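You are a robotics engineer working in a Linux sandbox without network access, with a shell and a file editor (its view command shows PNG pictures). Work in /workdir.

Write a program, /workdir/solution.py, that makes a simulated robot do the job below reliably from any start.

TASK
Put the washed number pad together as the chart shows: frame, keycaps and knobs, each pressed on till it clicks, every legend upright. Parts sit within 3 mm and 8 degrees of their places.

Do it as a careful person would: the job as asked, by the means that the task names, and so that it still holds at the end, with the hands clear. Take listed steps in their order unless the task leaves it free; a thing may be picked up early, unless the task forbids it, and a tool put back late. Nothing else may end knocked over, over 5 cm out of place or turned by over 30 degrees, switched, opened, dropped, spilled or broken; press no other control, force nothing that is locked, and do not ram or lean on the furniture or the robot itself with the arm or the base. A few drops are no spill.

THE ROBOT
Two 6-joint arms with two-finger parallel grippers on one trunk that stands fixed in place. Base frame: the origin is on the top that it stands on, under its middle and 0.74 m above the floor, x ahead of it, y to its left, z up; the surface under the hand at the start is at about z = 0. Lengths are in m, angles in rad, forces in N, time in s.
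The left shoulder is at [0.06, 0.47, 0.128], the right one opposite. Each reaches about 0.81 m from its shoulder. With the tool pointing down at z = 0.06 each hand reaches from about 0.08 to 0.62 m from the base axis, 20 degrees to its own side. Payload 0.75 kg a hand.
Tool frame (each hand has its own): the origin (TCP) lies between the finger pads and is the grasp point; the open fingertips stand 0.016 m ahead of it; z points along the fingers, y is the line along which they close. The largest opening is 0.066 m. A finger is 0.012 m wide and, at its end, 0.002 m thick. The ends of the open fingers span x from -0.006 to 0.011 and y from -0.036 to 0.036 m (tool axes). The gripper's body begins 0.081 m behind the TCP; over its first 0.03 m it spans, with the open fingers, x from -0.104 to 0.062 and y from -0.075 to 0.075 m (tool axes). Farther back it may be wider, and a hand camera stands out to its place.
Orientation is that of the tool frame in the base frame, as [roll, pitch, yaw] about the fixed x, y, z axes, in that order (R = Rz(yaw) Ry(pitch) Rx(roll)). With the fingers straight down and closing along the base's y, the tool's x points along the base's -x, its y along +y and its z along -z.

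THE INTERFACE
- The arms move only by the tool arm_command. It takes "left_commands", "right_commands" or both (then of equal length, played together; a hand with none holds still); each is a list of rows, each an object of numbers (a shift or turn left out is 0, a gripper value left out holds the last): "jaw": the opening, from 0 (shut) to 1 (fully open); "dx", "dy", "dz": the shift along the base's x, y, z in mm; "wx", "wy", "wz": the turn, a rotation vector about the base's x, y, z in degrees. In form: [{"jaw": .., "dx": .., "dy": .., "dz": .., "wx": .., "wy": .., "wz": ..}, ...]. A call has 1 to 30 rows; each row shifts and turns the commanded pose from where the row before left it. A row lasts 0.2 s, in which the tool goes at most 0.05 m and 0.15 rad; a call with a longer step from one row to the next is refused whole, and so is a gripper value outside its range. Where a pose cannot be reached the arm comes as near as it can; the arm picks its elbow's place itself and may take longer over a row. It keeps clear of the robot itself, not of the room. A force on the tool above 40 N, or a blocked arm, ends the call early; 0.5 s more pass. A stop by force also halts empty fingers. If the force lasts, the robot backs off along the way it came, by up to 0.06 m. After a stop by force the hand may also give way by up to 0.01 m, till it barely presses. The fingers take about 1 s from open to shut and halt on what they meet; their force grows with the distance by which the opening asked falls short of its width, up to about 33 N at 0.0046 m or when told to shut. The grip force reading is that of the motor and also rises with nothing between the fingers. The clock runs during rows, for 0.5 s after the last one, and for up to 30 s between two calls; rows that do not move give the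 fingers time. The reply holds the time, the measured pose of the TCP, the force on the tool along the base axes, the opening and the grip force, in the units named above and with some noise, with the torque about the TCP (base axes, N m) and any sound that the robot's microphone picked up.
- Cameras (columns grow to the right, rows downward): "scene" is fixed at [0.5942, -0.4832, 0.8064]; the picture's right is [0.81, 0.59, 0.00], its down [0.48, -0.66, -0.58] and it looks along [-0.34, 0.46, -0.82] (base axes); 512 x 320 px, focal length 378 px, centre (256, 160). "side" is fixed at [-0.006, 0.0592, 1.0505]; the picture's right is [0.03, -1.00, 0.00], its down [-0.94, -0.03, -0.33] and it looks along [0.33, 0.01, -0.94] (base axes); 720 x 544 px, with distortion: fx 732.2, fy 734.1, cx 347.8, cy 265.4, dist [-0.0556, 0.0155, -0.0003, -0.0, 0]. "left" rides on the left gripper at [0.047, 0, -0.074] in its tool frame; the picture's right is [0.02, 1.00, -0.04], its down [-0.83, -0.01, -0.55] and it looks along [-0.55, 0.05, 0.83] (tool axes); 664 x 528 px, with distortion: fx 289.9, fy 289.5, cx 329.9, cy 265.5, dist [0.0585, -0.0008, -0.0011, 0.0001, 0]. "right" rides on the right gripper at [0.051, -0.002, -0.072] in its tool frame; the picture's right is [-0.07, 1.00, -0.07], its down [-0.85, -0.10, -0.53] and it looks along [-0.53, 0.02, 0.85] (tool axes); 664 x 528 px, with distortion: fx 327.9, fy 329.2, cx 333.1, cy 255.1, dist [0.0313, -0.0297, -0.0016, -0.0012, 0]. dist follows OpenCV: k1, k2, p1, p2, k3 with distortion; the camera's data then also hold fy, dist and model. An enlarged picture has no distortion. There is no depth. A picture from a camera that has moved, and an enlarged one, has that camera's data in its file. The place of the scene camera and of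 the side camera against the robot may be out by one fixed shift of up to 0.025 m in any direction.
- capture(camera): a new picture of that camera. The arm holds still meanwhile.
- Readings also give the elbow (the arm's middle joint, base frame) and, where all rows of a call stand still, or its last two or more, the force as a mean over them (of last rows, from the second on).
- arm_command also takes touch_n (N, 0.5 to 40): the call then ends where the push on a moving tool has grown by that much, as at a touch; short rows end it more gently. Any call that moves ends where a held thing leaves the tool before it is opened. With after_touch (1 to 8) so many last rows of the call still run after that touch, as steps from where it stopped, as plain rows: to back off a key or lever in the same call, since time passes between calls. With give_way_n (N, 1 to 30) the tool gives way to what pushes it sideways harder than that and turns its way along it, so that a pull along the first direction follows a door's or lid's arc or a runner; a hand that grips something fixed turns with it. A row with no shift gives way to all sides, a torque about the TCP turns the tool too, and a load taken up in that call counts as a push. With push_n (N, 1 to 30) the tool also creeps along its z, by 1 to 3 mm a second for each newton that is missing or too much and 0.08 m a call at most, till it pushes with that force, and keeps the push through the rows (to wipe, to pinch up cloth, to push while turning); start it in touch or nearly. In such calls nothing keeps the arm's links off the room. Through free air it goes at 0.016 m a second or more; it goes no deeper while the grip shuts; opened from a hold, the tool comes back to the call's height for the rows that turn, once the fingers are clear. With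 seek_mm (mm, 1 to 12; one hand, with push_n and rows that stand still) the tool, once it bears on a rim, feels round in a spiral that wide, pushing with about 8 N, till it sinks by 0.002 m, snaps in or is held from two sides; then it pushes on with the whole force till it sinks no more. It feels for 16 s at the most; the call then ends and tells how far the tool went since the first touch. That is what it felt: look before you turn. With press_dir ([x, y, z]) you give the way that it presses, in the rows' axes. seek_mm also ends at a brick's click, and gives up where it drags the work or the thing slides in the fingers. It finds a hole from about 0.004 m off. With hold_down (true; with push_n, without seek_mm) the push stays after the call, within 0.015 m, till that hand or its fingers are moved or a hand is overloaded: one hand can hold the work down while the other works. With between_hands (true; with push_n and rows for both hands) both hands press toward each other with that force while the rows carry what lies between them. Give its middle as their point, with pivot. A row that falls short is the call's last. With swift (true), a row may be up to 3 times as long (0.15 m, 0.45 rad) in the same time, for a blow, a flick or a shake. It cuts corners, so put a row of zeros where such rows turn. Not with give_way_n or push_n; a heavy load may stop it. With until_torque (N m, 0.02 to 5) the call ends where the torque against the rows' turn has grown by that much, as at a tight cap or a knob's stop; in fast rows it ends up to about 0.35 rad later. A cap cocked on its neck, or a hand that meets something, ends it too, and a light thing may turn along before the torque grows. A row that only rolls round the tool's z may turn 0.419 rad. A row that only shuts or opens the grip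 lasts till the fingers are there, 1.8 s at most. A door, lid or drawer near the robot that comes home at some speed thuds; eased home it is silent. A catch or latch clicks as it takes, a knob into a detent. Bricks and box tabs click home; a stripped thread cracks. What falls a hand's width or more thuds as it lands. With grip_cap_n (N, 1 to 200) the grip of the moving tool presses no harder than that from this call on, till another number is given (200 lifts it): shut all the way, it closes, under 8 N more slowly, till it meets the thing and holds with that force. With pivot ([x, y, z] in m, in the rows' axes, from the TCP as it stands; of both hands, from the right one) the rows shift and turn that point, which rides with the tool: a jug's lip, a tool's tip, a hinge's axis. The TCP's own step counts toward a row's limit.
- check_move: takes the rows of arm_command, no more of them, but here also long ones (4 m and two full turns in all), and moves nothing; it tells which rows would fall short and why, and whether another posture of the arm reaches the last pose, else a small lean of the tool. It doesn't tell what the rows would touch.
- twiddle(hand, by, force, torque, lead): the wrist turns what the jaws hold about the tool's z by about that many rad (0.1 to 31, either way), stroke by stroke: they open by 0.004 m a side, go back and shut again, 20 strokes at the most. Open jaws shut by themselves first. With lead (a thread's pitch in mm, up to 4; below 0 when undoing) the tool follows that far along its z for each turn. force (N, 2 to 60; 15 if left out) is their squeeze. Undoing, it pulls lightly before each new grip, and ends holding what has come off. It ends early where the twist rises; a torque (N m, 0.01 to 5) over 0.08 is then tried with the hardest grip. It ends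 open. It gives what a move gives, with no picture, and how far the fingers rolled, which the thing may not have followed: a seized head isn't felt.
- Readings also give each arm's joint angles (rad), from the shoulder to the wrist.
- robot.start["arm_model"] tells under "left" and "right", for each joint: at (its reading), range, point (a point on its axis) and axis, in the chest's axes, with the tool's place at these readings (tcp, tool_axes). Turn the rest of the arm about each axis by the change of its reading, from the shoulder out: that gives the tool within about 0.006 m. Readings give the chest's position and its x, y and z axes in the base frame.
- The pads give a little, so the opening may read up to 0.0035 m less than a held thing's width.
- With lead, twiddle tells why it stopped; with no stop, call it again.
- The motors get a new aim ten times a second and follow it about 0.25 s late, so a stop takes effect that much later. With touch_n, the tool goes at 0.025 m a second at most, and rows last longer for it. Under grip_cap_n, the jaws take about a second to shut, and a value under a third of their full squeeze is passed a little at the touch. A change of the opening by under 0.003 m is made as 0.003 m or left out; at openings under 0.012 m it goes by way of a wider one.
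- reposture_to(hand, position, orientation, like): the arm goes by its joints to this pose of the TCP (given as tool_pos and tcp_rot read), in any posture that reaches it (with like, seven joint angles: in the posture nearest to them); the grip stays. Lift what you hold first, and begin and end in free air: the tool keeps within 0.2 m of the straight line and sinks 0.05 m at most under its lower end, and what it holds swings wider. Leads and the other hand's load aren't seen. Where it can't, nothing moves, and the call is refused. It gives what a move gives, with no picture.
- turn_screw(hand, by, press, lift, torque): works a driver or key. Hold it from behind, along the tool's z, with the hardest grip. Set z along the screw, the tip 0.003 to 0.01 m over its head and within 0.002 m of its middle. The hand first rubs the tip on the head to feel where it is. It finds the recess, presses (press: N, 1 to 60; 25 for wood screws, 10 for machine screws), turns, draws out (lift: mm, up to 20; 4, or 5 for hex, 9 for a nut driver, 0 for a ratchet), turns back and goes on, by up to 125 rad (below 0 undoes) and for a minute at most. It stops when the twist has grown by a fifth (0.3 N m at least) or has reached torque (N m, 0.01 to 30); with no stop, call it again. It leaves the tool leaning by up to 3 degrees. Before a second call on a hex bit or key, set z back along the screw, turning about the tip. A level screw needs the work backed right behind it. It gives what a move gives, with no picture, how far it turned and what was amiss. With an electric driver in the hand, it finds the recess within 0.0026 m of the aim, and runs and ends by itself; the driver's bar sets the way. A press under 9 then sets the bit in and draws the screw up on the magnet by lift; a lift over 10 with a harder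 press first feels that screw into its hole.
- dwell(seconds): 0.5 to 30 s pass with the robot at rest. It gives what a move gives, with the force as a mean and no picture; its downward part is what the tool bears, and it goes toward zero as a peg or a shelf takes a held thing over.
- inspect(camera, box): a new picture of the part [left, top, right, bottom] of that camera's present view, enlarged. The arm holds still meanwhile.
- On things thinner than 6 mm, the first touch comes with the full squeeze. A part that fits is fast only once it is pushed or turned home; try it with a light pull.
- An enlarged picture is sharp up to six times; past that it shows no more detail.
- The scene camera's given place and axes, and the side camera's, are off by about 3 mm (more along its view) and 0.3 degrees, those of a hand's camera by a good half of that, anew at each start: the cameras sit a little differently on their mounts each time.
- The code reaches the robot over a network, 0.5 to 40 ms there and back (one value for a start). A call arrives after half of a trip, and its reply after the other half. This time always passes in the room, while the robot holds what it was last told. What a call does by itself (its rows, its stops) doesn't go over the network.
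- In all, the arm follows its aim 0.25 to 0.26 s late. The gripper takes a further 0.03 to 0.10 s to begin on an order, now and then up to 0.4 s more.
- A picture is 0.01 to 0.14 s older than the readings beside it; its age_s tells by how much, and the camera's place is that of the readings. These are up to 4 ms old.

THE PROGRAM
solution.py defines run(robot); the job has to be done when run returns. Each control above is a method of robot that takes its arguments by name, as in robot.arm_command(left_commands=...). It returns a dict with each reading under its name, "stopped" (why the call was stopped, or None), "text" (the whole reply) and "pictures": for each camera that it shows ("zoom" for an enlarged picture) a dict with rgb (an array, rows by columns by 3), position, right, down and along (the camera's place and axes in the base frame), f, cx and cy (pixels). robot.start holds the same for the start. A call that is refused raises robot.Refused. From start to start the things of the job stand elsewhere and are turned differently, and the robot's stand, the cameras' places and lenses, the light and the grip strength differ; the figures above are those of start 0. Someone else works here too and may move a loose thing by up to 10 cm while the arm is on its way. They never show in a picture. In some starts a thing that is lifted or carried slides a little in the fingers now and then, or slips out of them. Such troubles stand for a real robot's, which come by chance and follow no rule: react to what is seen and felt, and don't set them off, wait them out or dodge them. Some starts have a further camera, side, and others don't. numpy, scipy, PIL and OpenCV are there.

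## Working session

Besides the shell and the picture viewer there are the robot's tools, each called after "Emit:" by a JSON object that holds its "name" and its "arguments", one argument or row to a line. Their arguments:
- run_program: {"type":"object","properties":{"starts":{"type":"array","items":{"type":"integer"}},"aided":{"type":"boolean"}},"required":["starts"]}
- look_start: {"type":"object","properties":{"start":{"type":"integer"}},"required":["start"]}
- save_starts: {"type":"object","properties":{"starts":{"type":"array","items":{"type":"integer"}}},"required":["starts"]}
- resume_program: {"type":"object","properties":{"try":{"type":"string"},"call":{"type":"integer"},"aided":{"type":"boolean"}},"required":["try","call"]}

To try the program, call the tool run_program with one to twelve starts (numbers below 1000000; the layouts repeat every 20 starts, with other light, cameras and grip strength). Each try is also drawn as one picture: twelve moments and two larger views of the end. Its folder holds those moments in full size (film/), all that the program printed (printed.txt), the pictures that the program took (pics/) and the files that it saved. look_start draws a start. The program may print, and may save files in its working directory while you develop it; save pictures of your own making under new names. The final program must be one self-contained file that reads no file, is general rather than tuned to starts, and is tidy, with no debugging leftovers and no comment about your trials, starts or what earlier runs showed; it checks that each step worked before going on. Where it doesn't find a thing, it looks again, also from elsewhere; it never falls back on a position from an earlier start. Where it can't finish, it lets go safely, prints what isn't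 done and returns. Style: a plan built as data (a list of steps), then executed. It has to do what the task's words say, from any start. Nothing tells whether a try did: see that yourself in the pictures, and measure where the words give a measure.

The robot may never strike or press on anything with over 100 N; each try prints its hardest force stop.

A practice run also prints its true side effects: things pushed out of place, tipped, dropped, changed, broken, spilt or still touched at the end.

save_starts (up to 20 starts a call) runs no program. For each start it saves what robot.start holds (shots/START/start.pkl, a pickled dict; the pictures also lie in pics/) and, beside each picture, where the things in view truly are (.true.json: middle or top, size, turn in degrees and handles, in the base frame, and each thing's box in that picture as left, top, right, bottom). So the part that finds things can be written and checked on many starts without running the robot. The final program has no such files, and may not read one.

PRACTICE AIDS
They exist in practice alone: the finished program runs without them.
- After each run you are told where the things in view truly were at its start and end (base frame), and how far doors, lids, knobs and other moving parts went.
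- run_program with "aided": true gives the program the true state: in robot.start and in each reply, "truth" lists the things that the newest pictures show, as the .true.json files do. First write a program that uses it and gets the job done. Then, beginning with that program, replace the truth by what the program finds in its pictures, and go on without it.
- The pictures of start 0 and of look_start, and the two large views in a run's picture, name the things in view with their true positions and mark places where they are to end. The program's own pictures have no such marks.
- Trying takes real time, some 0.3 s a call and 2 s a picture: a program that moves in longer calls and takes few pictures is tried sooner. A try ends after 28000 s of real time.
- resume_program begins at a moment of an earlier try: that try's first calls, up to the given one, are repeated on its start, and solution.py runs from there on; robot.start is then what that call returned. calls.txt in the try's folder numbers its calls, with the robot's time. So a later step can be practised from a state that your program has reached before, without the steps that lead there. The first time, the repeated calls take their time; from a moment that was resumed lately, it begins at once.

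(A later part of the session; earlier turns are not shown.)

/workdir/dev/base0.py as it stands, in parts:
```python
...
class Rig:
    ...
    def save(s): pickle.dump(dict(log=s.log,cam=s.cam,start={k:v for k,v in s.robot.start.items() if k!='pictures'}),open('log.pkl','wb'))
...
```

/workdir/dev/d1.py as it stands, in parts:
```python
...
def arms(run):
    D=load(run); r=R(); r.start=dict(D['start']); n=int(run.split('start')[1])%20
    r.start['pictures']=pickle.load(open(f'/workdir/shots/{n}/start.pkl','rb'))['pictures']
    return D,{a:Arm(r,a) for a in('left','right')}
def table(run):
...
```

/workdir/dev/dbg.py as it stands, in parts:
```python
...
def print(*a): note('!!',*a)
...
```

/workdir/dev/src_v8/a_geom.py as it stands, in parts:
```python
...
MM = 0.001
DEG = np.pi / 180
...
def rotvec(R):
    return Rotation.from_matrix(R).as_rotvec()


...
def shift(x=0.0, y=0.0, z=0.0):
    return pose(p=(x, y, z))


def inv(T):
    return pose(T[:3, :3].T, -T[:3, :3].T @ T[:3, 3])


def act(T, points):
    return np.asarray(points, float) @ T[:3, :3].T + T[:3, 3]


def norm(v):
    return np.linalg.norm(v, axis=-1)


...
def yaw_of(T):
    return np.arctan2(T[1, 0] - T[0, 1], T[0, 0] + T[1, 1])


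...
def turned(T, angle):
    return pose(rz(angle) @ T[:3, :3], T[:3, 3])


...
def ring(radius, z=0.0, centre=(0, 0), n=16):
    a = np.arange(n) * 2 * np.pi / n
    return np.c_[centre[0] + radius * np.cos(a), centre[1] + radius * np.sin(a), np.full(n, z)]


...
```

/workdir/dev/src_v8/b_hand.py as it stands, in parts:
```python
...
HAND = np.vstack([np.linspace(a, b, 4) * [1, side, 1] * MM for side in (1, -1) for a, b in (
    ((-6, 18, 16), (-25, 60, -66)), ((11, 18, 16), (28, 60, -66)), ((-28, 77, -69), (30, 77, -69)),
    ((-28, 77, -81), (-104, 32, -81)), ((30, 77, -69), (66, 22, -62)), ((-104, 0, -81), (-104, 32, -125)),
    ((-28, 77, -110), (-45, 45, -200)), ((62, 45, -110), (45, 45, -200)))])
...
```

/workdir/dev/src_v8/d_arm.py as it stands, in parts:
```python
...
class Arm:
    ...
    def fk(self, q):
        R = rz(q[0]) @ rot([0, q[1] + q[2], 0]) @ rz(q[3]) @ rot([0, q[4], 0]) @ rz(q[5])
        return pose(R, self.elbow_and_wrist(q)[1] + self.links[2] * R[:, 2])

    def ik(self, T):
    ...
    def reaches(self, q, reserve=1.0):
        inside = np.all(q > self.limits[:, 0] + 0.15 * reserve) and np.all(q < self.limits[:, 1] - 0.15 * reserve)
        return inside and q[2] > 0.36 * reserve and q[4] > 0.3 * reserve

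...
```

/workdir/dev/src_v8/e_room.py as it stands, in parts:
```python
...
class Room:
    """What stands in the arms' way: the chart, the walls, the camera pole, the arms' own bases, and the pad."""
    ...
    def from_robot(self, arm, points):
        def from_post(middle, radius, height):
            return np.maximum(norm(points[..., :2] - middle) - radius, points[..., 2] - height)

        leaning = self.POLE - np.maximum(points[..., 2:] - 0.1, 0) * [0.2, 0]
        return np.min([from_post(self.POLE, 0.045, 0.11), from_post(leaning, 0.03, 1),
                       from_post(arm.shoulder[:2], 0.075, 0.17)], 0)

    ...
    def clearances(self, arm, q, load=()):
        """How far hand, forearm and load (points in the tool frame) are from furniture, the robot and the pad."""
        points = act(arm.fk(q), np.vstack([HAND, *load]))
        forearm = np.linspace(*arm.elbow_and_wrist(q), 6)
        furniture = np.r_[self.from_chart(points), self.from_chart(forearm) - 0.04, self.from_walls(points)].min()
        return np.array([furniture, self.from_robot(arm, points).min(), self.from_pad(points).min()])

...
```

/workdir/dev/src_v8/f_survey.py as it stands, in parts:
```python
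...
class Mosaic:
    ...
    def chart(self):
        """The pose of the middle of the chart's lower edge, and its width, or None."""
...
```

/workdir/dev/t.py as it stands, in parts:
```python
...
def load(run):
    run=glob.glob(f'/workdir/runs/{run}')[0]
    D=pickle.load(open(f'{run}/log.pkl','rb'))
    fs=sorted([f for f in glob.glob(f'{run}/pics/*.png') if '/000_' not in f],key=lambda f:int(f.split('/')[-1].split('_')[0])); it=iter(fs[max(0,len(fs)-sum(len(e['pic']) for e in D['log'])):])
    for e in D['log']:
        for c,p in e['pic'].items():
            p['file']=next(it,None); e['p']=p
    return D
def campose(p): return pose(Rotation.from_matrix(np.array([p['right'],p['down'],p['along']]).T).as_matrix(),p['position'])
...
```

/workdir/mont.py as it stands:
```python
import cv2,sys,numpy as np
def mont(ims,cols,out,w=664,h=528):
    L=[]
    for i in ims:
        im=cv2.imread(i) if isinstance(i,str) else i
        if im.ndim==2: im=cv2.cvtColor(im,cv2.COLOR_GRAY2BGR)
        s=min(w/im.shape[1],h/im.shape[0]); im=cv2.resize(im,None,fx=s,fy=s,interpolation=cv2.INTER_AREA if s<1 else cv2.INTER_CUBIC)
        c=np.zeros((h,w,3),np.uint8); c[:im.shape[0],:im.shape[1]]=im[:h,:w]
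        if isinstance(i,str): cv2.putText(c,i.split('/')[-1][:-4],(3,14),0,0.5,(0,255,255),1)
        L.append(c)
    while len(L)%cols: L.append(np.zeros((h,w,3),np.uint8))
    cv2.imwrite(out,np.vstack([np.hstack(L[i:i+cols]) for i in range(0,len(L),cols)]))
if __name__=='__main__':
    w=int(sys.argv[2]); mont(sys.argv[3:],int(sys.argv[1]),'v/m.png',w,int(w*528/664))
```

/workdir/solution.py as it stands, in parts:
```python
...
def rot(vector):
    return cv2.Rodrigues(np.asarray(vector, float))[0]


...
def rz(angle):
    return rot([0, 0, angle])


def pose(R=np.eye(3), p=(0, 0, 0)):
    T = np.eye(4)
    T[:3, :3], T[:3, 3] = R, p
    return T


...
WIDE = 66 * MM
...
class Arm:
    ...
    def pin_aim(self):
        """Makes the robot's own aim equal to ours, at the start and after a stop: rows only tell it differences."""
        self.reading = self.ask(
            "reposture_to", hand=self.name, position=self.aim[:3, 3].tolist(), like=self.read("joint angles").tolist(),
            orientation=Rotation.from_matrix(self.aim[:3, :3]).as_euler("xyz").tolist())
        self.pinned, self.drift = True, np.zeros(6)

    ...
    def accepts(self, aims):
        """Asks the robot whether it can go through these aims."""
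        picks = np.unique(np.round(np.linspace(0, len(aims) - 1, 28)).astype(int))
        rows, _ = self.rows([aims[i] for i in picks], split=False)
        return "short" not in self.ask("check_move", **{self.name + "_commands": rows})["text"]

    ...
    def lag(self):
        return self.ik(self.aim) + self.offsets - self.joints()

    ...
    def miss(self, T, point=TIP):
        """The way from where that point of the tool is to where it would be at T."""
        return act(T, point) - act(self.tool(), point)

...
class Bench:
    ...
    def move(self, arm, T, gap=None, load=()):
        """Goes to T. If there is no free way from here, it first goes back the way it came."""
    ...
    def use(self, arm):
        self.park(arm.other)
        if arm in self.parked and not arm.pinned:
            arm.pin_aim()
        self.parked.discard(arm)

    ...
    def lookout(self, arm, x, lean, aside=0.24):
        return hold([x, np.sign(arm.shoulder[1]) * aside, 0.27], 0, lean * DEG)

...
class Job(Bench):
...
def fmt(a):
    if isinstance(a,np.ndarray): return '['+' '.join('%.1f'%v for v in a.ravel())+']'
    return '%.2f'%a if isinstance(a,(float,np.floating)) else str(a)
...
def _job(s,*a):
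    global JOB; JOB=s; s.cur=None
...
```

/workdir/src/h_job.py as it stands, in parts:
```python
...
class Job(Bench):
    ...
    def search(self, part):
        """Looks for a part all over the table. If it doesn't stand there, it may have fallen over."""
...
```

```bash
cd /workdir/dev; cat > /tmp/a.py <<'E'
import sys; sys.path.insert(0,'/workdir/dev')
from d1 import *
D,A=arms('034_start64')
arm=A['left']
e=[e for e in D['log'] if e['n']==1347][0]
T=e['tool']; print(T.round(4)); 
room=Room(); P=act(T,HAND); c=room.from_robot(arm,P); i=np.argsort(c)[:5]; print(np.c_[HAND[i]/MM,P[i]/MM,c[i]/MM].round(0))
E
python3 /tmp/a.py; grep -n "^\[[0-9]*\] cal" ../runs/034_start64/notes.txt | cut -c1-200
python3 -c "
from PIL import Image
a=Image.open('/workdir/runs/034_start64/film/08_1285s.png'); print(a.size)
b=Image.open('/workdir/start0/pics/000_scene.png').crop((0,0,256,160)).resize((1024,640),Image.LANCZOS)
W=Image.new('RGB',(1024,640+a.size[1])); W.paste(b,(0,0)); W.paste(a,(0,640)); W.save('v/m.png')"
```

```text
[[ 0.717 -0.697 -0.008  0.142]
 [-0.697 -0.717 -0.003 -0.021]
 [-0.003  0.008 -1.     0.057]
 [ 0.     0.     0.     1.   ]]
[[ -79.   47.  -81.   53.   -0.  138.   11.]
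 [-104.   32.  -81.   45.   28.  138.   14.]
 [-104.   32. -125.   46.   29.  182.   21.]
 [ -53.   62.  -81.   61.  -28.  138.   26.]
 [-104.    0.  -81.   68.   51.  138.   28.]]
2:[120] cal [-0.6 -0.1 0.2 0.4 -0.7 -0.8 -0.1 0.1 0.1 -1.3 0.6 1.9] [-11.7 -2.9 12.8] -2.45 -3.68 n 12 rms [1.2 1.3 1.4 2.3 2.0 0.6]
3:[164] cal [-0.5 0.0 -0.1 0.4 -0.6 -0.7 -0.2 0.1 0.0 -1.4 0.4 1.7] [0.3 -1.7 -0.2] 0.06 0.04 n 12 rms [1.2 1.5 1.4 2.0 2.4 0.5]
(640, 400)Traceback (most recent call last):
  File "<string>", line 5, in <module>
    W=Image.new('RGB',(1024,640+a.size[1])); W.paste(b,(0,0)); W.paste(a,(0,640)); W.save('v/m.png')
                                                                                   ~~~~~~^^^^^^^^^^^
    fp = builtins.open(filename, "w+b")
FileNotFoundError: [Errno 2] No such file or directory: 'v/m.png'
```

View /workdir/dev/v/m.png

```text
The path /workdir/dev/v/m.png does not exist. Please provide a valid path.
```

```bash
cd /workdir; python3 -c "
from PIL import Image
a=Image.open('/workdir/runs/034_start64/film/08_1285s.png'); print(a.size)
b=Image.open('/workdir/start0/pics/000_scene.png').crop((0,0,256,160)).resize((1024,640),Image.LANCZOS)
W=Image.new('RGB',(1024,640+a.size[1])); W.paste(b,(0,0)); W.paste(a,(0,640)); W.save('v/m.png')"
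```

```text
(640, 400)
```

View /workdir/v/m.png

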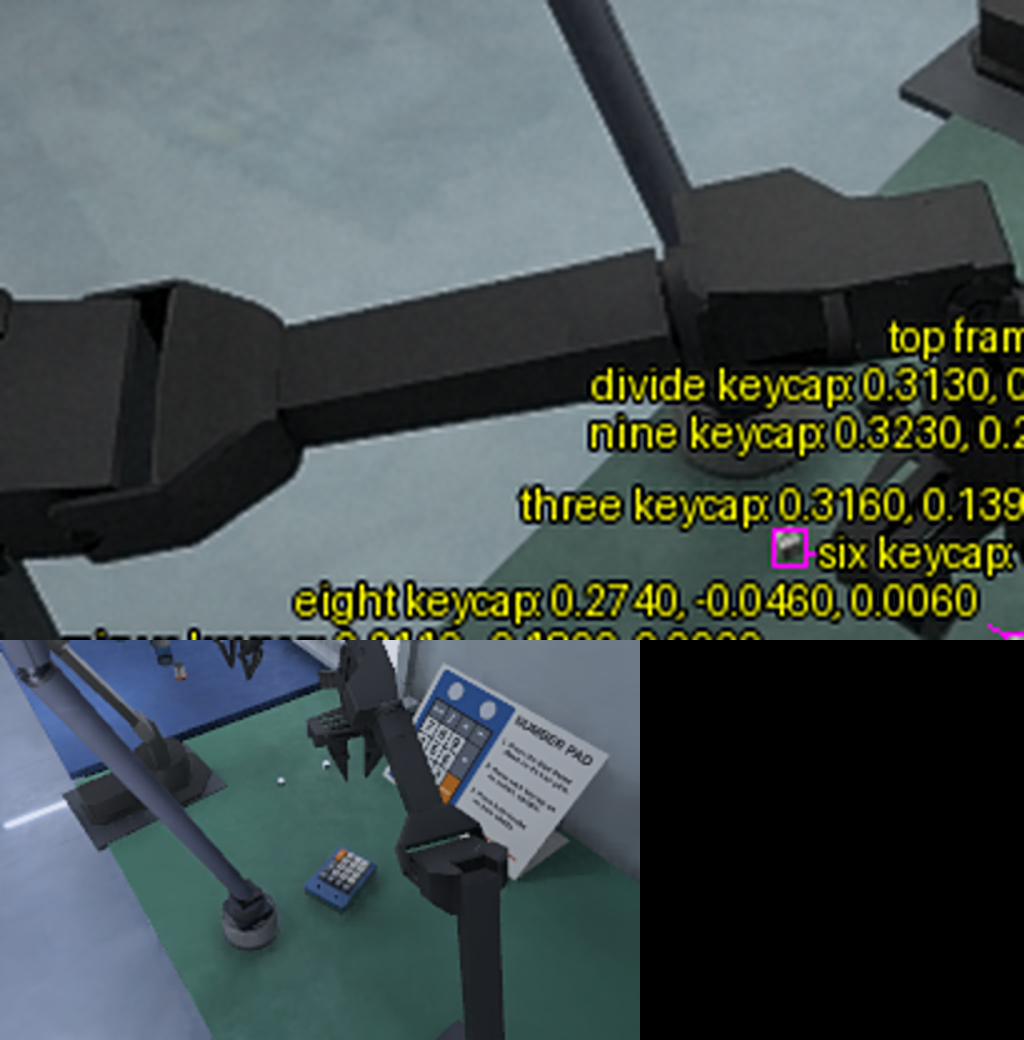

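```bash
cd /workdir/dev; cat t.py; cat snap.py resume.py; cat > /tmp/a.py <<'E'
import sys; sys.path.insert(0,'/workdir/dev')
from d1 import *
D,A=arms('034_start64')
arm=A['left']
e=[e for e in D['log'] if e['n']==1347][0]
T=e['tool']
room=Room(); vars(room).update([x for x in D['log'] if 'room' in x][0]['room']); room.pad=e['fits'][-1][1]
print(room.pad[:3,3], yaw_of(room.pad)/DEG, room.chart[:3,3], yaw_of(room.chart)/DEG, room.chart_width)
for a in A.values():
  for yaw in range(0,360,30):
    S=turned(shift(z=-.008)@T,yaw*DEG); q=a.ik(S)
    print(a.name,yaw,a.reaches(q),(room.clearances(a,q)/MM).round(0), round(norm((act(inv(room.pad)@S,[0.035,0,0.016])-[0,.012,0])[:2])/.06,2))
E
python3 /tmp/a.py
```

```text
import zlib,sys,glob,pickle,time,json,os
sys.path.insert(0,'/workdir')
from mont import mont
for f in sorted(glob.glob('/workdir/src/[a-y]*_*.py')): exec(compile(open(f).read(),f,'exec'))
np.set_printoptions(precision=3,suppress=True,linewidth=200)
def load(run):
    run=glob.glob(f'/workdir/runs/{run}')[0]
    D=pickle.load(open(f'{run}/log.pkl','rb'))
    fs=sorted([f for f in glob.glob(f'{run}/pics/*.png') if '/000_' not in f],key=lambda f:int(f.split('/')[-1].split('_')[0])); it=iter(fs[max(0,len(fs)-sum(len(e['pic']) for e in D['log'])):])
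    for e in D['log']:
        for c,p in e['pic'].items():
            p['file']=next(it,None); e['p']=p
    return D
def campose(p): return pose(Rotation.from_matrix(np.array([p['right'],p['down'],p['along']]).T).as_matrix(),p['position'])
def mkview(p,C=None): return View(dict(p,rgb=cv2.imread(p['file'])[:,:,::-1]),campose(p) if C is None else C)
def draw(view,items,gain=1.3):
    im=np.clip(view.rgb[:,:,::-1]*gain,0,255).astype(np.uint8).copy(); im[view.clear==0]=im[view.clear==0]//2+np.array([40,0,40],np.uint8)
    for shape,T in items:
        for a,b in view.project(act(T,view.pieces(shape,T,18))): cv2.line(im,tuple((a*16).astype(int)),tuple((b*16).astype(int)),(0,255,255),1,cv2.LINE_AA,4)
    return im
def measure(data,fn,p,free,reaches=(5,3,2,2),tilt=0.05):
    """data: list of [views,T]; bundle-adjusts shape parameters (mm)."""
    p=dict(p)
    for reach in reaches:
        S=fn(**p); dS=[(fn(**dict(p,**{k:p[k]+1e-3})).ends-S.ends)/1e-3 for k in free]; H=np.eye(len(free))*1e-2; g=np.zeros(len(free)); allr=[]
        for d in data:
            d[1],sh=fit(d[0],S,d[1],np.array([.005,.005,.005,tilt,tilt,.1]),(reach,)); T=d[1]; Js=[];rs=[];ws=[]
            for v in d[0]:
                cut=v.pieces(S,T,18)
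                if not len(cut): continue
                P=cut.mean(1); A=S.ends[:,0]; Dd=S.ends[:,1]-A
                u=np.clip(((P[:,None]-A)*Dd).sum(2)/(Dd**2).sum(1),0,1); i=norm(A+u[...,None]*Dd-P[:,None]).argmin(1); u=u[np.arange(len(P)),i][:,None]
                at,n,st=v.edges_near(v.project(act(T,cut)),reach); f=lambda T,P:((v.project(act(T,P))-at)*n).sum(1); r=f(T,P)
                Js.append(np.array([(f(nudged(T,e),P)-r)/1e-6 for e in np.eye(6)*1e-6]+[(f(T,P+1e-2*(q[i,0]*(1-u)+q[i,1]*u))-r)/1e-2 for q in dS]).T); rs.append(r); ws.append(np.minimum(st/.4,1)**2/(1+(r/(.4*reach))**2))
            if not Js: continue
            J=np.vstack(Js); r=np.concatenate(rs); w=np.concatenate(ws); A=J.T*w@J; b=J.T*w@r; A[:6,:6]+=np.diag(1/np.array([.05,.05,.05,tilt,tilt,.1])**2)
            X=np.linalg.solve(A[:6,:6],A[:6,6:]); H+=A[6:,6:]-A[6:,:6]@X; g+=b[6:]-X.T@b[:6]; allr.append(r)
        for k,x in zip(free,-np.linalg.solve(H,g)): p[k]+=x
    print({k:round(float(p[k]),2) for k in free},np.median(abs(np.concatenate(allr))).round(2))
    return p
def eview(e):
    v=mkview(e['p'],e.get('pose'))
    if 'clear' in e: v.clear=np.frombuffer(zlib.decompress(e['clear']),np.uint8).reshape(v.clear.shape).copy()
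    return v
def six(T): return np.r_[T[:3,3]/MM,rotvec(T[:3,:3])/DEG]
def unit_of(D): return [e['unit'] for e in D['log'] if 'unit' in e][0]
# snap.py RUN N : replays the run's own program offline up to call N and writes state_RUN_N.py (a dev prelude for resume_program)
import sys,os,pickle,base64,glob,numpy as np,cv2,tempfile
sys.path.insert(0,'/workdir/dev')
from t import load
run,N=sys.argv[1],int(sys.argv[2]); D=load(run); import json
class Stop(BaseException): pass
def state(J):
    return dict(arms=[{k:v for k,v in vars(a).items() if k in('lens','offsets','table_tint','aim','pinned','drift','snaps')} for a in J.arms],room=dict(vars(J.room)),unit=J.unit,
      parts={n:(p.pose,p.seated,p.fast) for n,p in J.parts.items()},parked=[a.name for a in J.parked],start=D['start'],optics={a.name:{k:(v if k!='rgb' else v.shape) for k,v in a.optics.items()} for a in J.arms})
class R:
    class Refused(Exception): pass
    def __init__(s):
        s.start=dict(D['start'],pictures={}); s.n=0
        for c in('left','right'):
            p=json.load(open(f'/workdir/runs/{run}/pics/000_{c}.json')); s.start['pictures'][c]=dict(D.get('optics',{}).get(c,p),rgb=cv2.imread(f'/workdir/runs/{run}/pics/000_{c}.png'))
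    def __getattr__(s,name):
        def call(**k):
            if s.n>=N:
                open(f'/workdir/dev/state_{run}_{N}.py','w').write('STATE=%r\n'%base64.b85encode(pickle.dumps(state(G['JOB']))).decode()); print('saved'); os._exit(0)
            e=D['log'][s.n]; s.n+=1
            assert e['name']==name,(s.n,name,e['name'])
            if e['args']!=k: print('differs',s.n,name)
            r=dict(e['read'])
            if e['pic']: r['pictures']={'zoom':dict(e['p'],rgb=cv2.imread(e['p']['file'])[:,:,::-1].copy())}
            return r
        return call
os.chdir(tempfile.mkdtemp()); G={}; exec(compile(open(f'/workdir/runs/{run}/solution.py').read(),'sol','exec'),G); G['run'](R()); print(open('notes.txt').read()[-1500:])
def restore(robot):
    import pickle
    S=pickle.loads(base64.b85decode(STATE)); now=robot.start
    robot.start=dict(S['start'],pictures={c:dict(o,rgb=np.zeros(o['rgb'],np.uint8)) for c,o in S['optics'].items()})
    J=Job(robot); _job(J); J.unit=S['unit']; vars(J.room).update(S['room'])
    for a,d in zip(J.arms,S['arms']): vars(a).update(d)
    r=robot.dwell(seconds=.5)
    for a in J.arms: a.reading=r
    J.parts={p.name:p for p in [Frame(J.unit), *(Cap(key, J.unit) for key in KEYS), *(Knob(name, J.unit) for name in SHAFTS)]}
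    for n,(T,s,f) in S['parts'].items(): p=J.parts[n]; p.pose,p.seated,p.fast=T,s,f
    J.parked={a for a in J.arms if a.name in S['parked']}
    return J
[ 0.209 -0.026  0.017] 105.75067858352931 [ 0.49  -0.04  -0.005] -0.5 0.4080155359813811
left 0 True [297.   9.  -4.] 0.58
left 30 True [299.  -2.  -4.] 0.36
left 60 True [299.  -4.  -4.] 0.46
left 90 True [297.   7.  -4.] 0.75
left 120 True [293.   7.  -4.] 1.04
left 150 True [293.   7.  -4.] 1.28
left 180 True [285.  11.  -4.] 1.45
left 210 True [275.  14.  -4.] 1.51
left 240 True [275.  10.  -4.] 1.49
left 270 True [286.   7.  -4.] 1.36
left 300 True [292.   8.  -4.] 1.16
left 330 False [291.   8.  -4.] 0.88
right 0 True [297.   9.  -4.] 0.58
right 30 True [299.  -2.  -4.] 0.36
right 60 True [299.  -4.  -4.] 0.46
right 90 True [297.   7.  -4.] 0.75
right 120 False [293.   7.  -4.] 1.04
right 150 True [293.   7.  -4.] 1.28
right 180 True [285.  11.  -4.] 1.45
right 210 True [275.  14.  -4.] 1.51
right 240 True [275.  10.  -4.] 1.49
right 270 True [286.   7.  -4.] 1.36
right 300 True [292.   8.  -4.] 1.16
right 330 True [291.   8.  -4.] 0.88
```

```bash
cd /workdir/dev; cat > /tmp/a.py <<'E'
import sys; sys.path.insert(0,'/workdir/dev')
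from d1 import *
ims=[]
D,A=arms('034_start64'); e=[e for e in D['log'] if e['n']==1347][0]; T=shift(z=-.003)@e['tool']
for run in ('034_start64','034_start62','034_start66'):
  for cam in ('scene','side'):
    f=f'/workdir/runs/{run}/pics/000_{cam}.json'
    if not os.path.exists(f): continue
    p=json.load(open(f)); im=cv2.imread(f.replace('.json','.png')); C=campose(p); print(run,cam,p['position'])
    def pr(P):
        X=act(inv(C),P); return X[...,:2]/X[...,2:]*p['f']+[p['cx'],p['cy']]
    c=pr([0.04,0,0.09]); k=6; x0,y0=(c-[55,55]).astype(int)
    M=np.array([[k,0,-k*x0],[0,k,-k*y0]],float); im=cv2.warpAffine(im,M,(660,660),flags=cv2.INTER_CUBIC); im=np.clip(im*1.6,0,255).astype(np.uint8)
    def line(P,col): cv2.polylines(im,[((pr(P)-[x0,y0])*k).astype(np.int32)],True,col,1,cv2.LINE_AA)
    for z in (0,.11): line(ring(.045,z,(.02,0)),(0,255,255))
    for z in (.135,.2): line(ring(.03,z,(.02-.2*(z-.1),0)),(0,255,0))
    if run=='034_start64': line(act(T,np.array([[-28,77,-81],[-104,32,-81],[-104,-32,-81],[-28,-77,-81],[30,-77,-69],[66,-22,-62],[66,22,-62],[30,77,-69]])*MM),(0,0,255))
    ims.append(im)
ims+= [0*ims[0]]*(-len(ims)%3)
cv2.imwrite('/workdir/v/m.png',np.vstack([np.hstack(ims[i:i+3]) for i in range(0,len(ims),3)]))
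E
python3 /tmp/a.py
```

```text
034_start64 scene [-0.2145, -0.4765, 0.8164]
034_start64 side [-0.0405, 0.5371, 0.8147]
034_start62 scene [0.5959, 0.7671, 0.3507]
034_start62 side [-0.0343, -0.131, 1.0627]
034_start66 scene [-0.0465, -0.4559, 0.7918]
034_start66 side [-0.3509, 1.3449, 0.7628]
```

View /workdir/v/m.png

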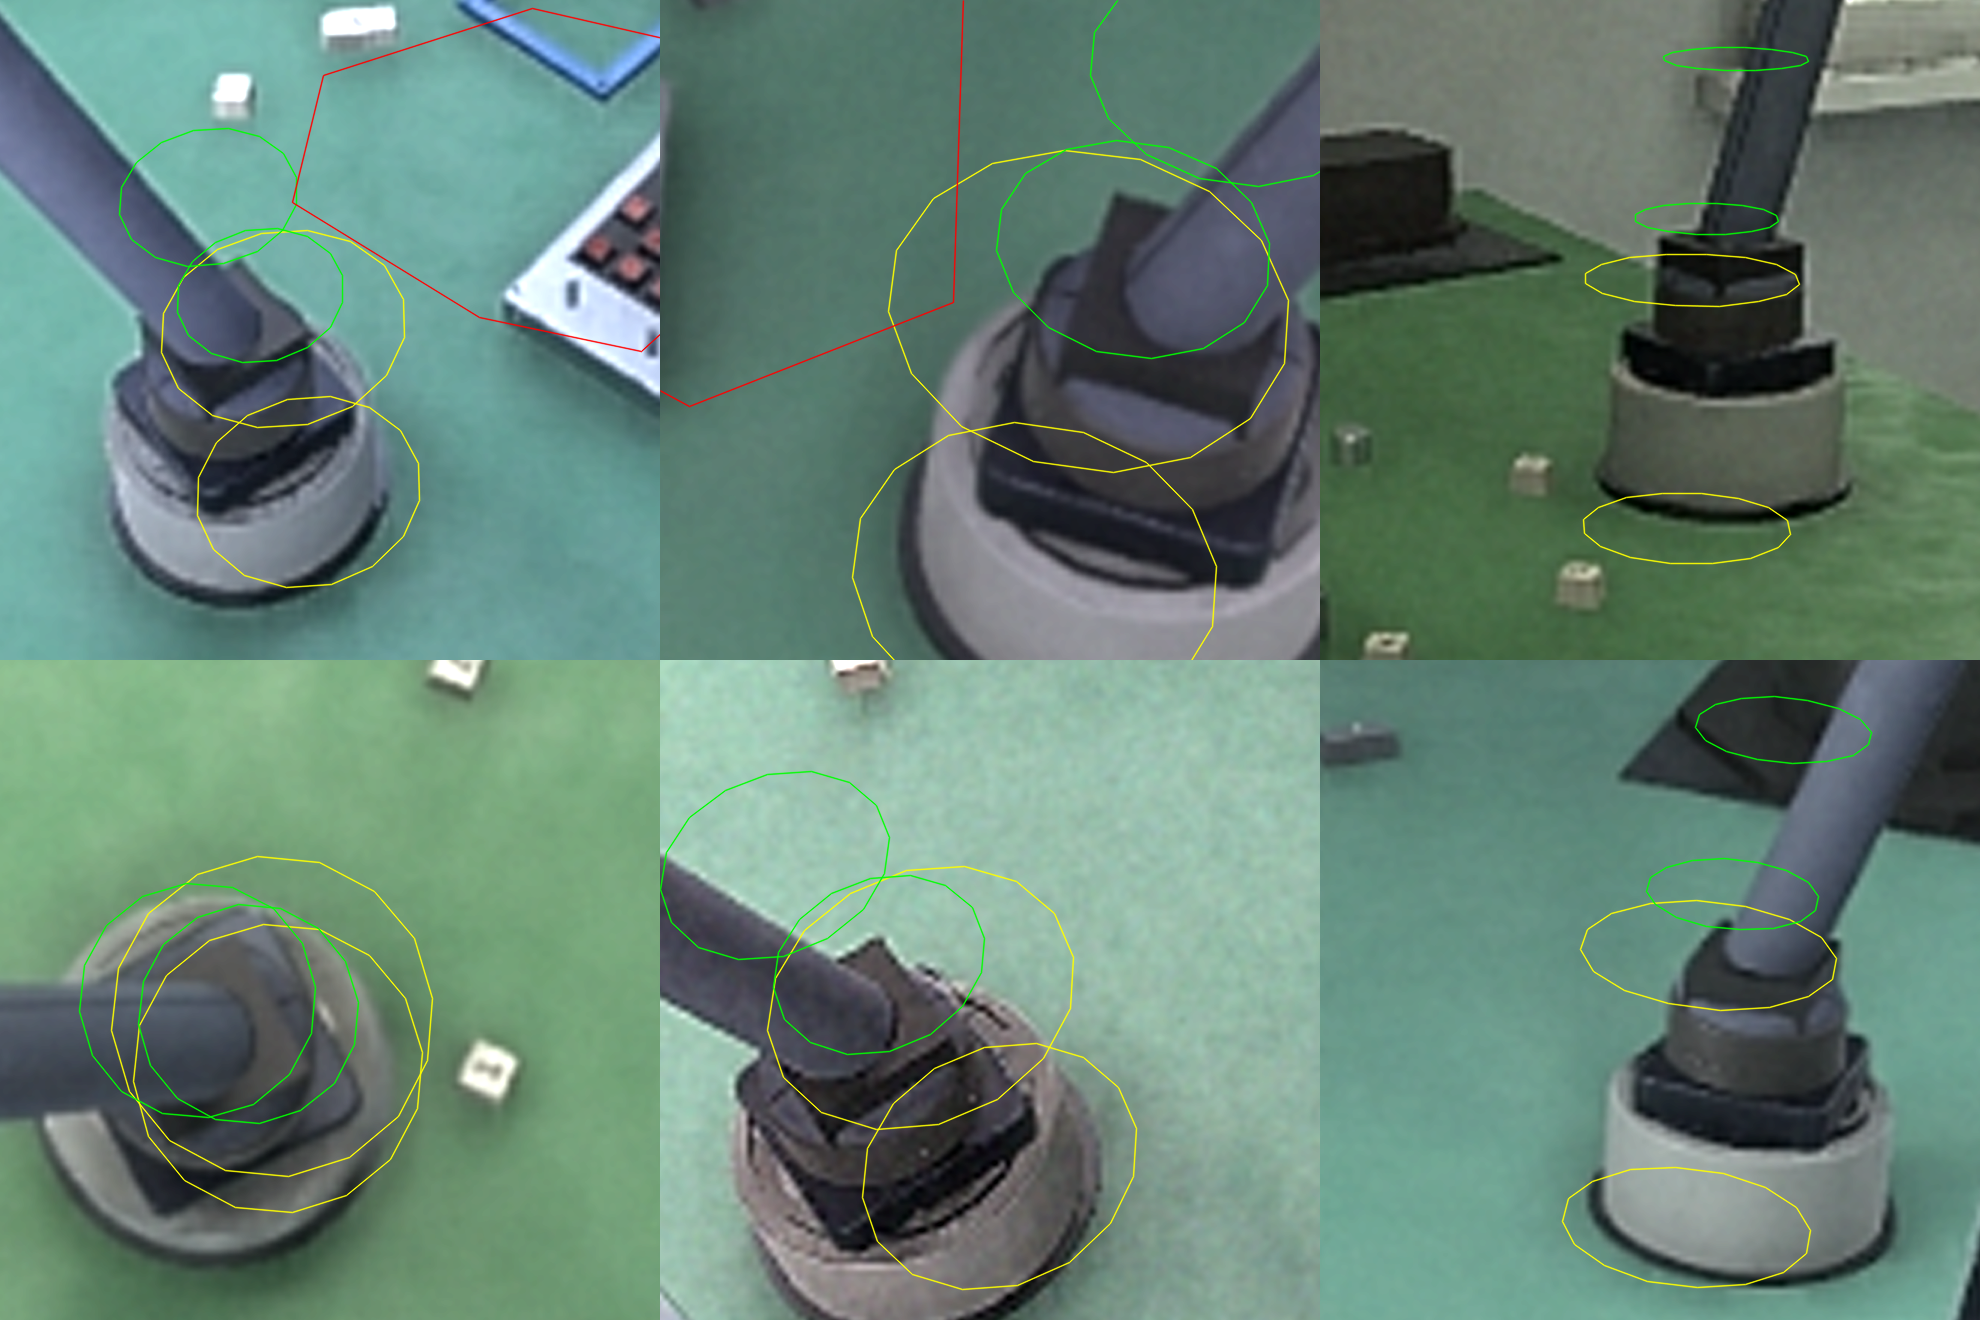

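```bash
cd /workdir; cat mk.sh; cat > dev/x40.py <<'E'
def _run(robot):
    import builtins
    J=Job(robot); _job(J); arm=J.arms[0]
    for a in J.arms:
        a.line(J.lookout(a,0.25,0),WIDE); a.pin_aim()
    J.use(arm)
    for yaw in (-44,-14,46,136,166):
        def at(x): return pose(rz(yaw*DEG)@rot([np.pi,0,0]),[x,-0.02,0.05])
        try:
            J.move(arm,at(0.19),0.02)
        except Trouble as e:
            builtins.print(e); continue
        xs=np.arange(0.18,0.09,-0.002); ok=[arm.accepts([at(x)]) for x in xs]
        lim=xs[ok.index(False)] if False in ok else 0
        rows,_=arm.rows([at(lim)],False)
        builtins.print('yaw',yaw,'limit',round(lim,3),'model',(J.room.clearances(arm,arm.ik(at(lim)))[1]/MM).round(),robot.check_move(left_commands=rows)['text'][:250])
        try:
            for x in np.arange(lim+0.026,lim+0.001,-0.004):
                rows,aim=arm.rows([at(x)]*2); arm.reading=robot.arm_command(left_commands=rows); arm.aim=aim
                builtins.print('  over',round((x-lim)/MM),fmt(arm.miss(at(x))/MM),fmt(arm.lag()/DEG),arm.reading['stopped'],'out of reach' in arm.reading['text'])
            arm.line(at(0.2))
        except Trouble as e:
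            builtins.print(e)
E
bash mk.sh dev/x40.py; tail -3 solution.py
```

```text
#!/bin/bash
# mk.sh extra files...
cd /workdir; cat src/[a-y]*_*.py "$@" dev/dbg.py > solution.py; python3 -m py_compile solution.py
def _chk(s,n): SPY.tag='check'; note('===== check t',time.process_time())
wrapm(Job,'check',_chk)
wrapm(Job,'finish',None,lambda s,r:_print('not fast',[p.name for p in s.parts.values() if not p.fast]))
```

Emit:
{"name": "run_program", "arguments": {
  "starts": [0],
  "aided": true
}}

```text
start 0: the program ran to its end; ended at 1529 s after 1317 calls; force stops 1, the hardest at 40 N; side effects: none; picture: runs/035_start0/film.png
truly, at the start (base frame, m): number pad middle [0.43, 0.009, 0.019], turned -7.0 degrees; top frame middle [0.482, 0.345, 0.004], turned -153.0 degrees; num lock keycap middle [0.47, -0.195, 0.006], turned -10.0 degrees; divide keycap middle [0.313, 0.26, 0.006], turned 16.0 degrees; times keycap middle [0.332, -0.15, 0.006], turned -154.0 degrees; minus keycap middle [0.211, -0.18, 0.006], turned 72.0 degrees; seven keycap middle [0.422, -0.269, 0.006], turned -101.0 degrees; eight keycap middle [0.274, -0.046, 0.006], turned 155.0 degrees; nine keycap middle [0.323, 0.206, 0.006], turned 76.0 degrees; plus keycap middle [0.432, -0.133, 0.006], turned -164.0 degrees; four keycap middle [0.135, 0.372, 0.006], turned -36.0 degrees; five keycap middle [0.426, -0.311, 0.006], turned 9.0 degrees; six keycap middle [0.099, -0.069, 0.006], turned 157.0 degrees; one keycap middle [0.16, -0.241, 0.006], turned -111.0 degrees; two keycap middle [0.273, 0.105, 0.006], turned -130.0 degrees; three keycap middle [0.316, 0.139, 0.006], turned 134.0 degrees
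truly, at the end (base frame, m): number pad middle [0.418, 0.02, 0.019], turned -4.0 degrees; top frame middle [0.418, 0.02, 0.026], turned -5.0 degrees; num lock keycap middle [0.392, 0.048, 0.034], turned 176.0 degrees; divide keycap middle [0.41, 0.047, 0.034], turned 175.0 degrees; times keycap middle [0.429, 0.045, 0.034], turned 176.0 degrees; minus keycap middle [0.448, 0.044, 0.034], turned 175.0 degrees; seven keycap middle [0.39, 0.029, 0.034], turned 176.0 degrees; eight keycap middle [0.409, 0.028, 0.034], turned 176.0 degrees; nine keycap middle [0.428, 0.027, 0.034], turned 175.0 degrees; plus keycap middle [0.446, 0.016, 0.034], turned 175.0 degrees; four keycap middle [0.389, 0.011, 0.034], turned 176.0 degrees; five keycap middle [0.407, 0.009, 0.034], turned 176.0 degrees; six keycap middle [0.426, 0.008, 0.034], turned 175.0 degrees; one keycap middle [0.387, -0.008, 0.034], turned 176.0 degrees; two keycap middle [0.406, -0.01, 0.034], turned 176.0 degrees; three keycap middle [0.425, -0.011, 0.034], turned 176.0 degrees
not fast []
```

```bash
cd /workdir; sed -i 's/^def _run(robot)/def run(robot)/' dev/x40.py; bash mk.sh dev/x40.py
```

```text
(no output)
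```

Emit:
{"name": "run_program", "arguments": {
  "starts": [0],
  "aided": true
}}

```text
start 0: the program ran to its end; ended at 68 s after 241 calls; force stops 0; side effects: none; picture: runs/036_start0/film.png
truly, at the start (base frame, m): number pad middle [0.43, 0.009, 0.019], turned -7.0 degrees; top frame middle [0.482, 0.345, 0.004], turned -153.0 degrees; num lock keycap middle [0.47, -0.195, 0.006], turned -10.0 degrees; divide keycap middle [0.313, 0.26, 0.006], turned 16.0 degrees; times keycap middle [0.332, -0.15, 0.006], turned -154.0 degrees; minus keycap middle [0.211, -0.18, 0.006], turned 72.0 degrees; seven keycap middle [0.422, -0.269, 0.006], turned -101.0 degrees; eight keycap middle [0.274, -0.046, 0.006], turned 155.0 degrees; nine keycap middle [0.323, 0.206, 0.006], turned 76.0 degrees; plus keycap middle [0.432, -0.133, 0.006], turned -164.0 degrees; four keycap middle [0.135, 0.372, 0.006], turned -36.0 degrees; five keycap middle [0.426, -0.311, 0.006], turned 9.0 degrees; six keycap middle [0.099, -0.069, 0.006], turned 157.0 degrees; one keycap middle [0.16, -0.241, 0.006], turned -111.0 degrees; two keycap middle [0.273, 0.105, 0.006], turned -130.0 degrees; three keycap middle [0.316, 0.139, 0.006], turned 134.0 degrees
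truly, at the end (base frame, m): number pad middle [0.43, 0.009, 0.019], turned -7.0 degrees; top frame middle [0.482, 0.345, 0.004], turned -153.0 degrees; num lock keycap middle [0.47, -0.195, 0.006], turned -10.0 degrees; divide keycap middle [0.313, 0.26, 0.006], turned 16.0 degrees; times keycap middle [0.332, -0.15, 0.006], turned -154.0 degrees; minus keycap middle [0.211, -0.18, 0.006], turned 72.0 degrees; seven keycap middle [0.422, -0.269, 0.006], turned -101.0 degrees; eight keycap middle [0.274, -0.046, 0.006], turned 155.0 degrees; nine keycap middle [0.323, 0.206, 0.006], turned 76.0 degrees; plus keycap middle [0.432, -0.133, 0.006], turned -164.0 degrees; four keycap middle [0.135, 0.372, 0.006], turned -36.0 degrees; five keycap middle [0.426, -0.311, 0.006], turned 9.0 degrees; six keycap middle [0.099, -0.069, 0.006], turned 157.0 degrees; one keycap middle [0.16, -0.241, 0.006], turned -111.0 degrees; two keycap middle [0.273, 0.105, 0.006], turned -130.0 degrees; three keycap middle [0.316, 0.139, 0.006], turned 134.0 degrees
st pose from here)
  over 26 [-44.8 -4.3 18.0] [-5.1 -1.7 -0.8 -0.3 0.5 -4.4] None True
  over 22 [-48.7 -4.5 18.0] [-5.6 -1.6 -0.9 -0.3 0.6 -4.8] None True
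  over 18 [-52.7 -4.5 18.0] [-6.0 -1.5 -1.0 -0.3 0.6 -5.3] None True
  over 14 [-56.7 -4.5 18.0] [-6.5 -1.5 -1.2 -0.3 0.7 -5.7] None True
  over 10 [-60.7 -4.5 18.0] [-6.9 -1.4 -1.3 -0.3 0.8 -6.2] None True
  over 6 [-64.7 -4.5 18.0] [-7.4 -1.3 -1.4 -0.3 0.8 -6.6] None True
  over 2 [-68.7 -4.5 18.0] [-7.9 -1.2 -1.6 -0.3 0.9 -7.1] None True
yaw -14 limit 0 model -38.0 left hand would fall short: row 1 (row 1: the arm would meet the robot's body; short by 0.052 m and 0.017 rad; no clear posture reaches the last pose from here; it does with the tool turned by [-0.506, 0.122, 0.0] rad about the base axes)
  over 26 [-84.7 -5.3 13.9] [-9.9 -1.4 -0.4 -0.0 0.2 -9.8] None True
  over 22 [-88.7 -5.3 13.9] [-10.4 -1.4 -0.5 -0.0 0.2 -10.3] None True
  over 18 [-92.7 -5.3 13.9] [-10.9 -1.3 -0.6 -0.0 0.3 -10.8] None True
  over 14 [-96.7 -5.3 13.9] [-11.3 -1.2 -0.7 -0.0 0.3 -11.2] None True
  over 10 [-100.7 -5.3 13.9] [-11.8 -1.2 -0.8 -0.0 0.4 -11.7] None True
  over 6 [-104.7 -5.3 13.9] [-12.3 -1.1 -1.0 -0.0 0.4 -12.2] None True
  over 2 [-108.7 -5.3 13.9] [-12.7 -1.0 -1.1 -0.0 0.5 -12.6] None True
the left arm stopped: out of reach
yaw 136 limit 0 model -33.0 left hand would fall short: row 1 (row 1: the arm would meet the robot's body; short by 0.055 m and 0.017 rad; no clear posture reaches the last pose from here)
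  over 26 [-42.2 -2.5 5.4] [-4.7 -1.5 1.4 -0.4 -2.4 -4.0] None True
  over 22 [-46.2 -2.5 5.4] [-5.2 -1.4 1.3 -0.4 -2.3 -4.5] None True
  over 18 [-50.2 -2.5 5.4] [-5.7 -1.3 1.2 -0.4 -2.3 -5.0] None True
  over 14 [-54.1 -2.5 5.3] [-6.1 -1.3 1.1 -0.4 -2.3 -5.4] None True
  over 10 [-58.1 -2.5 5.3] [-6.6 -1.2 1.0 -0.4 -2.2 -5.9] None True
  over 6 [-62.1 -2.5 5.3] [-7.1 -1.1 0.8 -0.4 -2.1 -6.4] None True
  over 2 [-66.1 -2.5 5.3] [-7.5 -1.0 0.7 -0.4 -2.1 -6.8] None True
yaw 166 limit 0 model -37.0 every row is in reach
  over 26 [-62.0 -4.5 11.7] [-7.2 -1.7 0.6 -0.1 -1.4 -7.1] None False
  over 22 [-61.8 -5.8 11.5] [-7.2 -1.6 0.4 -0.1 -1.6 -7.0] None False
  over 18 [-61.5 -6.6 11.5] [-7.1 -1.6 0.3 -0.2 -1.9 -6.8] None False
  over 14 [-61.6 -7.2 11.2] [-7.1 -1.5 0.2 -0.2 -2.0 -6.9] None False
  over 10 [-61.1 -6.2 10.6] [-7.1 -1.5 0.3 -0.2 -2.1 -6.9] None False
  over 6 [-62.3 -6.5 10.5] [-7.2 -1.3 0.1 -0.2 -2.0 -6.9] None False
  over 2 [-66.4 -6.4 10.5] [-7.6 -1.2 -0.2 -0.3 -1.8 -7.4] None False
```

```bash
cd /workdir/dev; cat > d7.py <<'E'
from d1 import *
def torques(run,a):
    D=load(run); byn={e['n']:e for e in D['log']}; R=table(run)[a]
    for r in R:
        arm,q=r['arm'],r['q']; T=arm.fk(q); J=[]
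        for d in np.eye(6)*1e-5:
            U=arm.fk(q+d); J.append(np.r_[(U-T)[:3,3],rotvec(U[:3,:3]@T[:3,:3].T)]/1e-5)
        e=byn[r['n']]['read']; r['tau']=-np.array(J)@np.r_[e[a+'_wrist_force'],e[a+'_moment']]
    return R
if __name__=='__main__':
    R=torques(sys.argv[1],sys.argv[2])
    np.set_printoptions(precision=2,formatter={'float':lambda v:'%6.2f'%v})
    for r in R:
        if int(sys.argv[3])<=r['n']<=int(sys.argv[4]): print('%4d'%r['n'],'dq',r['dq'][:5]/DEG,'lag',r['lag'][:5]/DEG,'tau',r['tau'][:5])
E
python3 d7.py 034_start64 left 1300 1364; grep -h -B3 -A0 "bear 4 " ../runs/03[0-4]*/notes.txt | head -0; python3 - <<'E'
import glob,re,numpy as np
out=[]
for f in sorted(glob.glob('/workdir/runs/0[23][0-9]_*/notes.txt')):
    if int(f.split('/')[-2][:3])<26: continue
    cur=None;first=False
    for l in open(f):
        if '=====' in l: cur=l.split('=====')[1].split(' t ')[0].strip(); first=True
        m=re.search(r'bear 4 \[(.*?)\]',l)
        if m and first and 'knob' in cur:
            v=np.array(m.group(1).split(),float); out.append((np.hypot(*v[:2]),f.split('/')[-2],l.strip())); first=False
out.sort(reverse=True); print(len(out),np.percentile([o[0] for o in out],[50,90,95]))
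for o in out[:8]: print(o)
E
```

```text
1303 dq [ -0.42  -0.55   0.00   1.28  -0.32] lag [ -0.25  -3.36   0.25   0.33  -0.27] tau [ -0.10  -1.20   1.95   0.00   2.77]
1306 dq [ -0.18  -0.07   4.09   0.57  -4.49] lag [ -0.18  -0.35  -0.25   0.02   0.18] tau [  0.01   3.22   2.89   0.08   0.89]
1308 dq [ -0.15   0.16   0.98  -0.01  -1.03] lag [ -0.08  -0.51   0.22   0.03  -0.24] tau [ -0.38   1.86   0.77  -0.12  -0.41]
1310 dq [  0.14   0.48  -0.64   0.05   0.86] lag [  0.27  -0.28  -0.85  -0.30   0.05] tau [  0.31  -2.66  -6.58   0.09  -4.65]
1312 dq [  0.06   0.11  -0.03  -0.04  -0.26] lag [  0.06   0.06   0.26  -0.06  -0.14] tau [  0.15   7.69   5.71   0.07   1.40]
1314 dq [  0.02  -0.00   0.01  -0.06  -0.01] lag [  0.05   0.69   0.53  -0.03  -0.12] tau [  0.35   7.73   4.83   0.06   0.53]
1316 dq [ -0.00  -0.03   0.27   0.00  -0.24] lag [  0.07   1.33   0.58  -0.06   0.13] tau [ -0.37   6.98   1.60  -0.03  -1.85]
1318 dq [ -0.16   0.03  -0.32   0.04   0.47] lag [  0.24  -1.70   0.09   0.09  -0.43] tau [ -0.70  -3.30  -5.09  -0.18  -2.92]
1320 dq [  0.07  -0.17  -1.32  -0.02   1.72] lag [  0.27  -3.05  -0.76  -0.16   0.16] tau [ -0.11  -4.35  -2.62  -0.12  -0.01]
1322 dq [  0.07  -1.24  -1.90  -0.22   2.38] lag [  0.25  -2.46  -1.21  -0.12   0.41] tau [ -0.10  -3.80  -2.84  -0.11  -0.53]
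1328 dq [ 43.46 -29.99  58.32  -0.59 -28.35] lag [  0.30  -2.29   0.43   0.02  -0.18] tau [  0.06   0.21   4.84  -0.03   2.87]
1330 dq [ -0.74   0.70   1.83   0.62  -2.59] lag [ -0.01  -0.17   0.21  -0.17  -0.15] tau [ -0.38   2.31   2.20  -0.14   0.17]
1331 dq [ -0.04   1.71   0.40  -0.52  -2.04] lag [  0.05  -0.09   0.35  -0.18  -0.38] tau [  0.34   2.43   2.57   0.09   0.38]
1332 dq [  0.28   0.51  -0.08  -0.09   0.19] lag [  0.08  -0.15  -0.63  -0.09   0.04] tau [  0.23  -0.90  -4.91   0.09  -2.51]
1333 dq [ -0.16  -0.01  -0.16   0.01   0.11] lag [ -0.25  -0.13  -0.68  -0.10   0.12] tau [ -0.43  -1.24  -4.61  -0.35  -2.16]
1334 dq [  0.00   0.05  -0.14  -0.02   0.21] lag [ -0.25  -0.18  -0.54  -0.08  -0.09] tau [ -0.40   0.17  -1.97  -0.30  -1.59]
1336 dq [ -0.02  -1.58  -0.34   0.04   1.75] lag [ -0.30  -2.35  -0.57   0.19  -0.03] tau [ -0.11  -3.28  -2.41  -0.16   0.10]
1337 dq [ -0.06  -2.46  -0.89   0.23   2.33] lag [ -0.21  -2.04  -0.69  -0.02   0.30] tau [  0.07  -2.31  -0.72  -0.09   0.73]
1340 dq [-32.42   9.81 -18.07  -0.48   8.60] lag [ -0.22   0.10  -1.59   0.17   0.76] tau [ -0.10  -1.85  -5.26   0.06  -2.77]
1341 dq [-10.77  11.07 -19.83   0.24   9.12] lag [ -0.20   0.03  -1.25  -0.15   0.20] tau [ -0.59  -1.89  -5.81  -0.18  -3.74]
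1345 dq [  0.07   1.64  -0.01  -0.40  -1.89] lag [  0.10  -0.32  -0.04  -0.00  -0.55] tau [  0.35   1.54   0.21   0.08  -0.77]
1349 dq [  0.12   0.13  -0.08   0.06   0.07] lag [  0.11  -0.51  -0.04  -0.07  -0.47] tau [  0.31  -0.12  -2.84   0.07  -2.19]
1351 dq [  0.03  -0.05   0.64   0.52  -1.79] lag [ -0.33  -0.49   0.67  -0.08  -0.71] tau [ -0.85   5.50   5.64  -0.29   1.74]
1353 dq [  0.01   0.02   0.41   0.22  -0.92] lag [ -0.18   0.17   0.48  -0.44   0.24] tau [ -0.76   7.32   7.75  -0.37   2.65]
1355 dq [  0.02  -0.00   0.01  -0.05  -0.04] lag [ -0.03  -1.45  -0.44   0.09  -0.31] tau [  0.04  -1.43  -2.64  -0.01  -1.31]
1357 dq [  0.00   0.00   0.00   0.00   0.00] lag [ -0.03  -1.45  -0.44   0.09  -0.31] tau [  0.19   1.10   1.60   0.02   0.66]
1359 dq [ -0.02  -0.31  -0.77   0.08   0.78] lag [  0.00  -2.64  -0.63  -0.03   0.05] tau [ -0.41  -2.28   0.17  -0.21   1.17]
1361 dq [ -0.01  -0.56  -0.14   0.11   0.84] lag [ -0.00  -2.64  -1.01  -0.21   0.61] tau [ -0.07  -3.75  -2.55   0.03  -0.11]
1363 dq [  0.01  -0.98  -2.05  -0.42   3.51] lag [  0.01  -2.67  -0.80  -0.03   0.10] tau [ -0.02  -3.66  -2.51  -0.11  -0.10]
72 [0.4        0.63245553 0.8140439 ]
(np.float64(5.4644304369257), '034_start64', '[1353]     bear 4 [4.5 3.1 1.9] F [14.5 1.7 13.0]')
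(np.float64(4.55411901469428), '031_start40', '[1359]     bear 4 [4.3 1.5 6.4] F [-3.0 -0.4 12.6]')
(np.float64(0.9055385138137417), '030_start57', '[1085]     bear 4 [0.9 0.1 -0.6] F [3.5 0.2 8.5]')
(np.float64(0.8544003745317531), '034_start66', '[1013]     bear 4 [-0.8 0.3 -0.6] F [-26.0 -1.9 3.3]')
(np.float64(0.7810249675906654), '031_start46', '[1177]     bear 4 [0.5 -0.6 -0.8] F [-28.3 -1.7 8.2]')
(np.float64(0.6708203932499369), '032_start65', '[1283]     bear 4 [-0.6 0.3 -1.5] F [6.8 -1.3 17.7]')
(np.float64(0.6403124237432849), '034_start85', '[1396]     bear 4 [-0.4 0.5 -1.0] F [1.5 0.6 3.1]')
(np.float64(0.6324555320336759), '032_start53', '[1010]     bear 4 [0.2 -0.6 -0.9] F [1.1 -0.8 10.2]')
```

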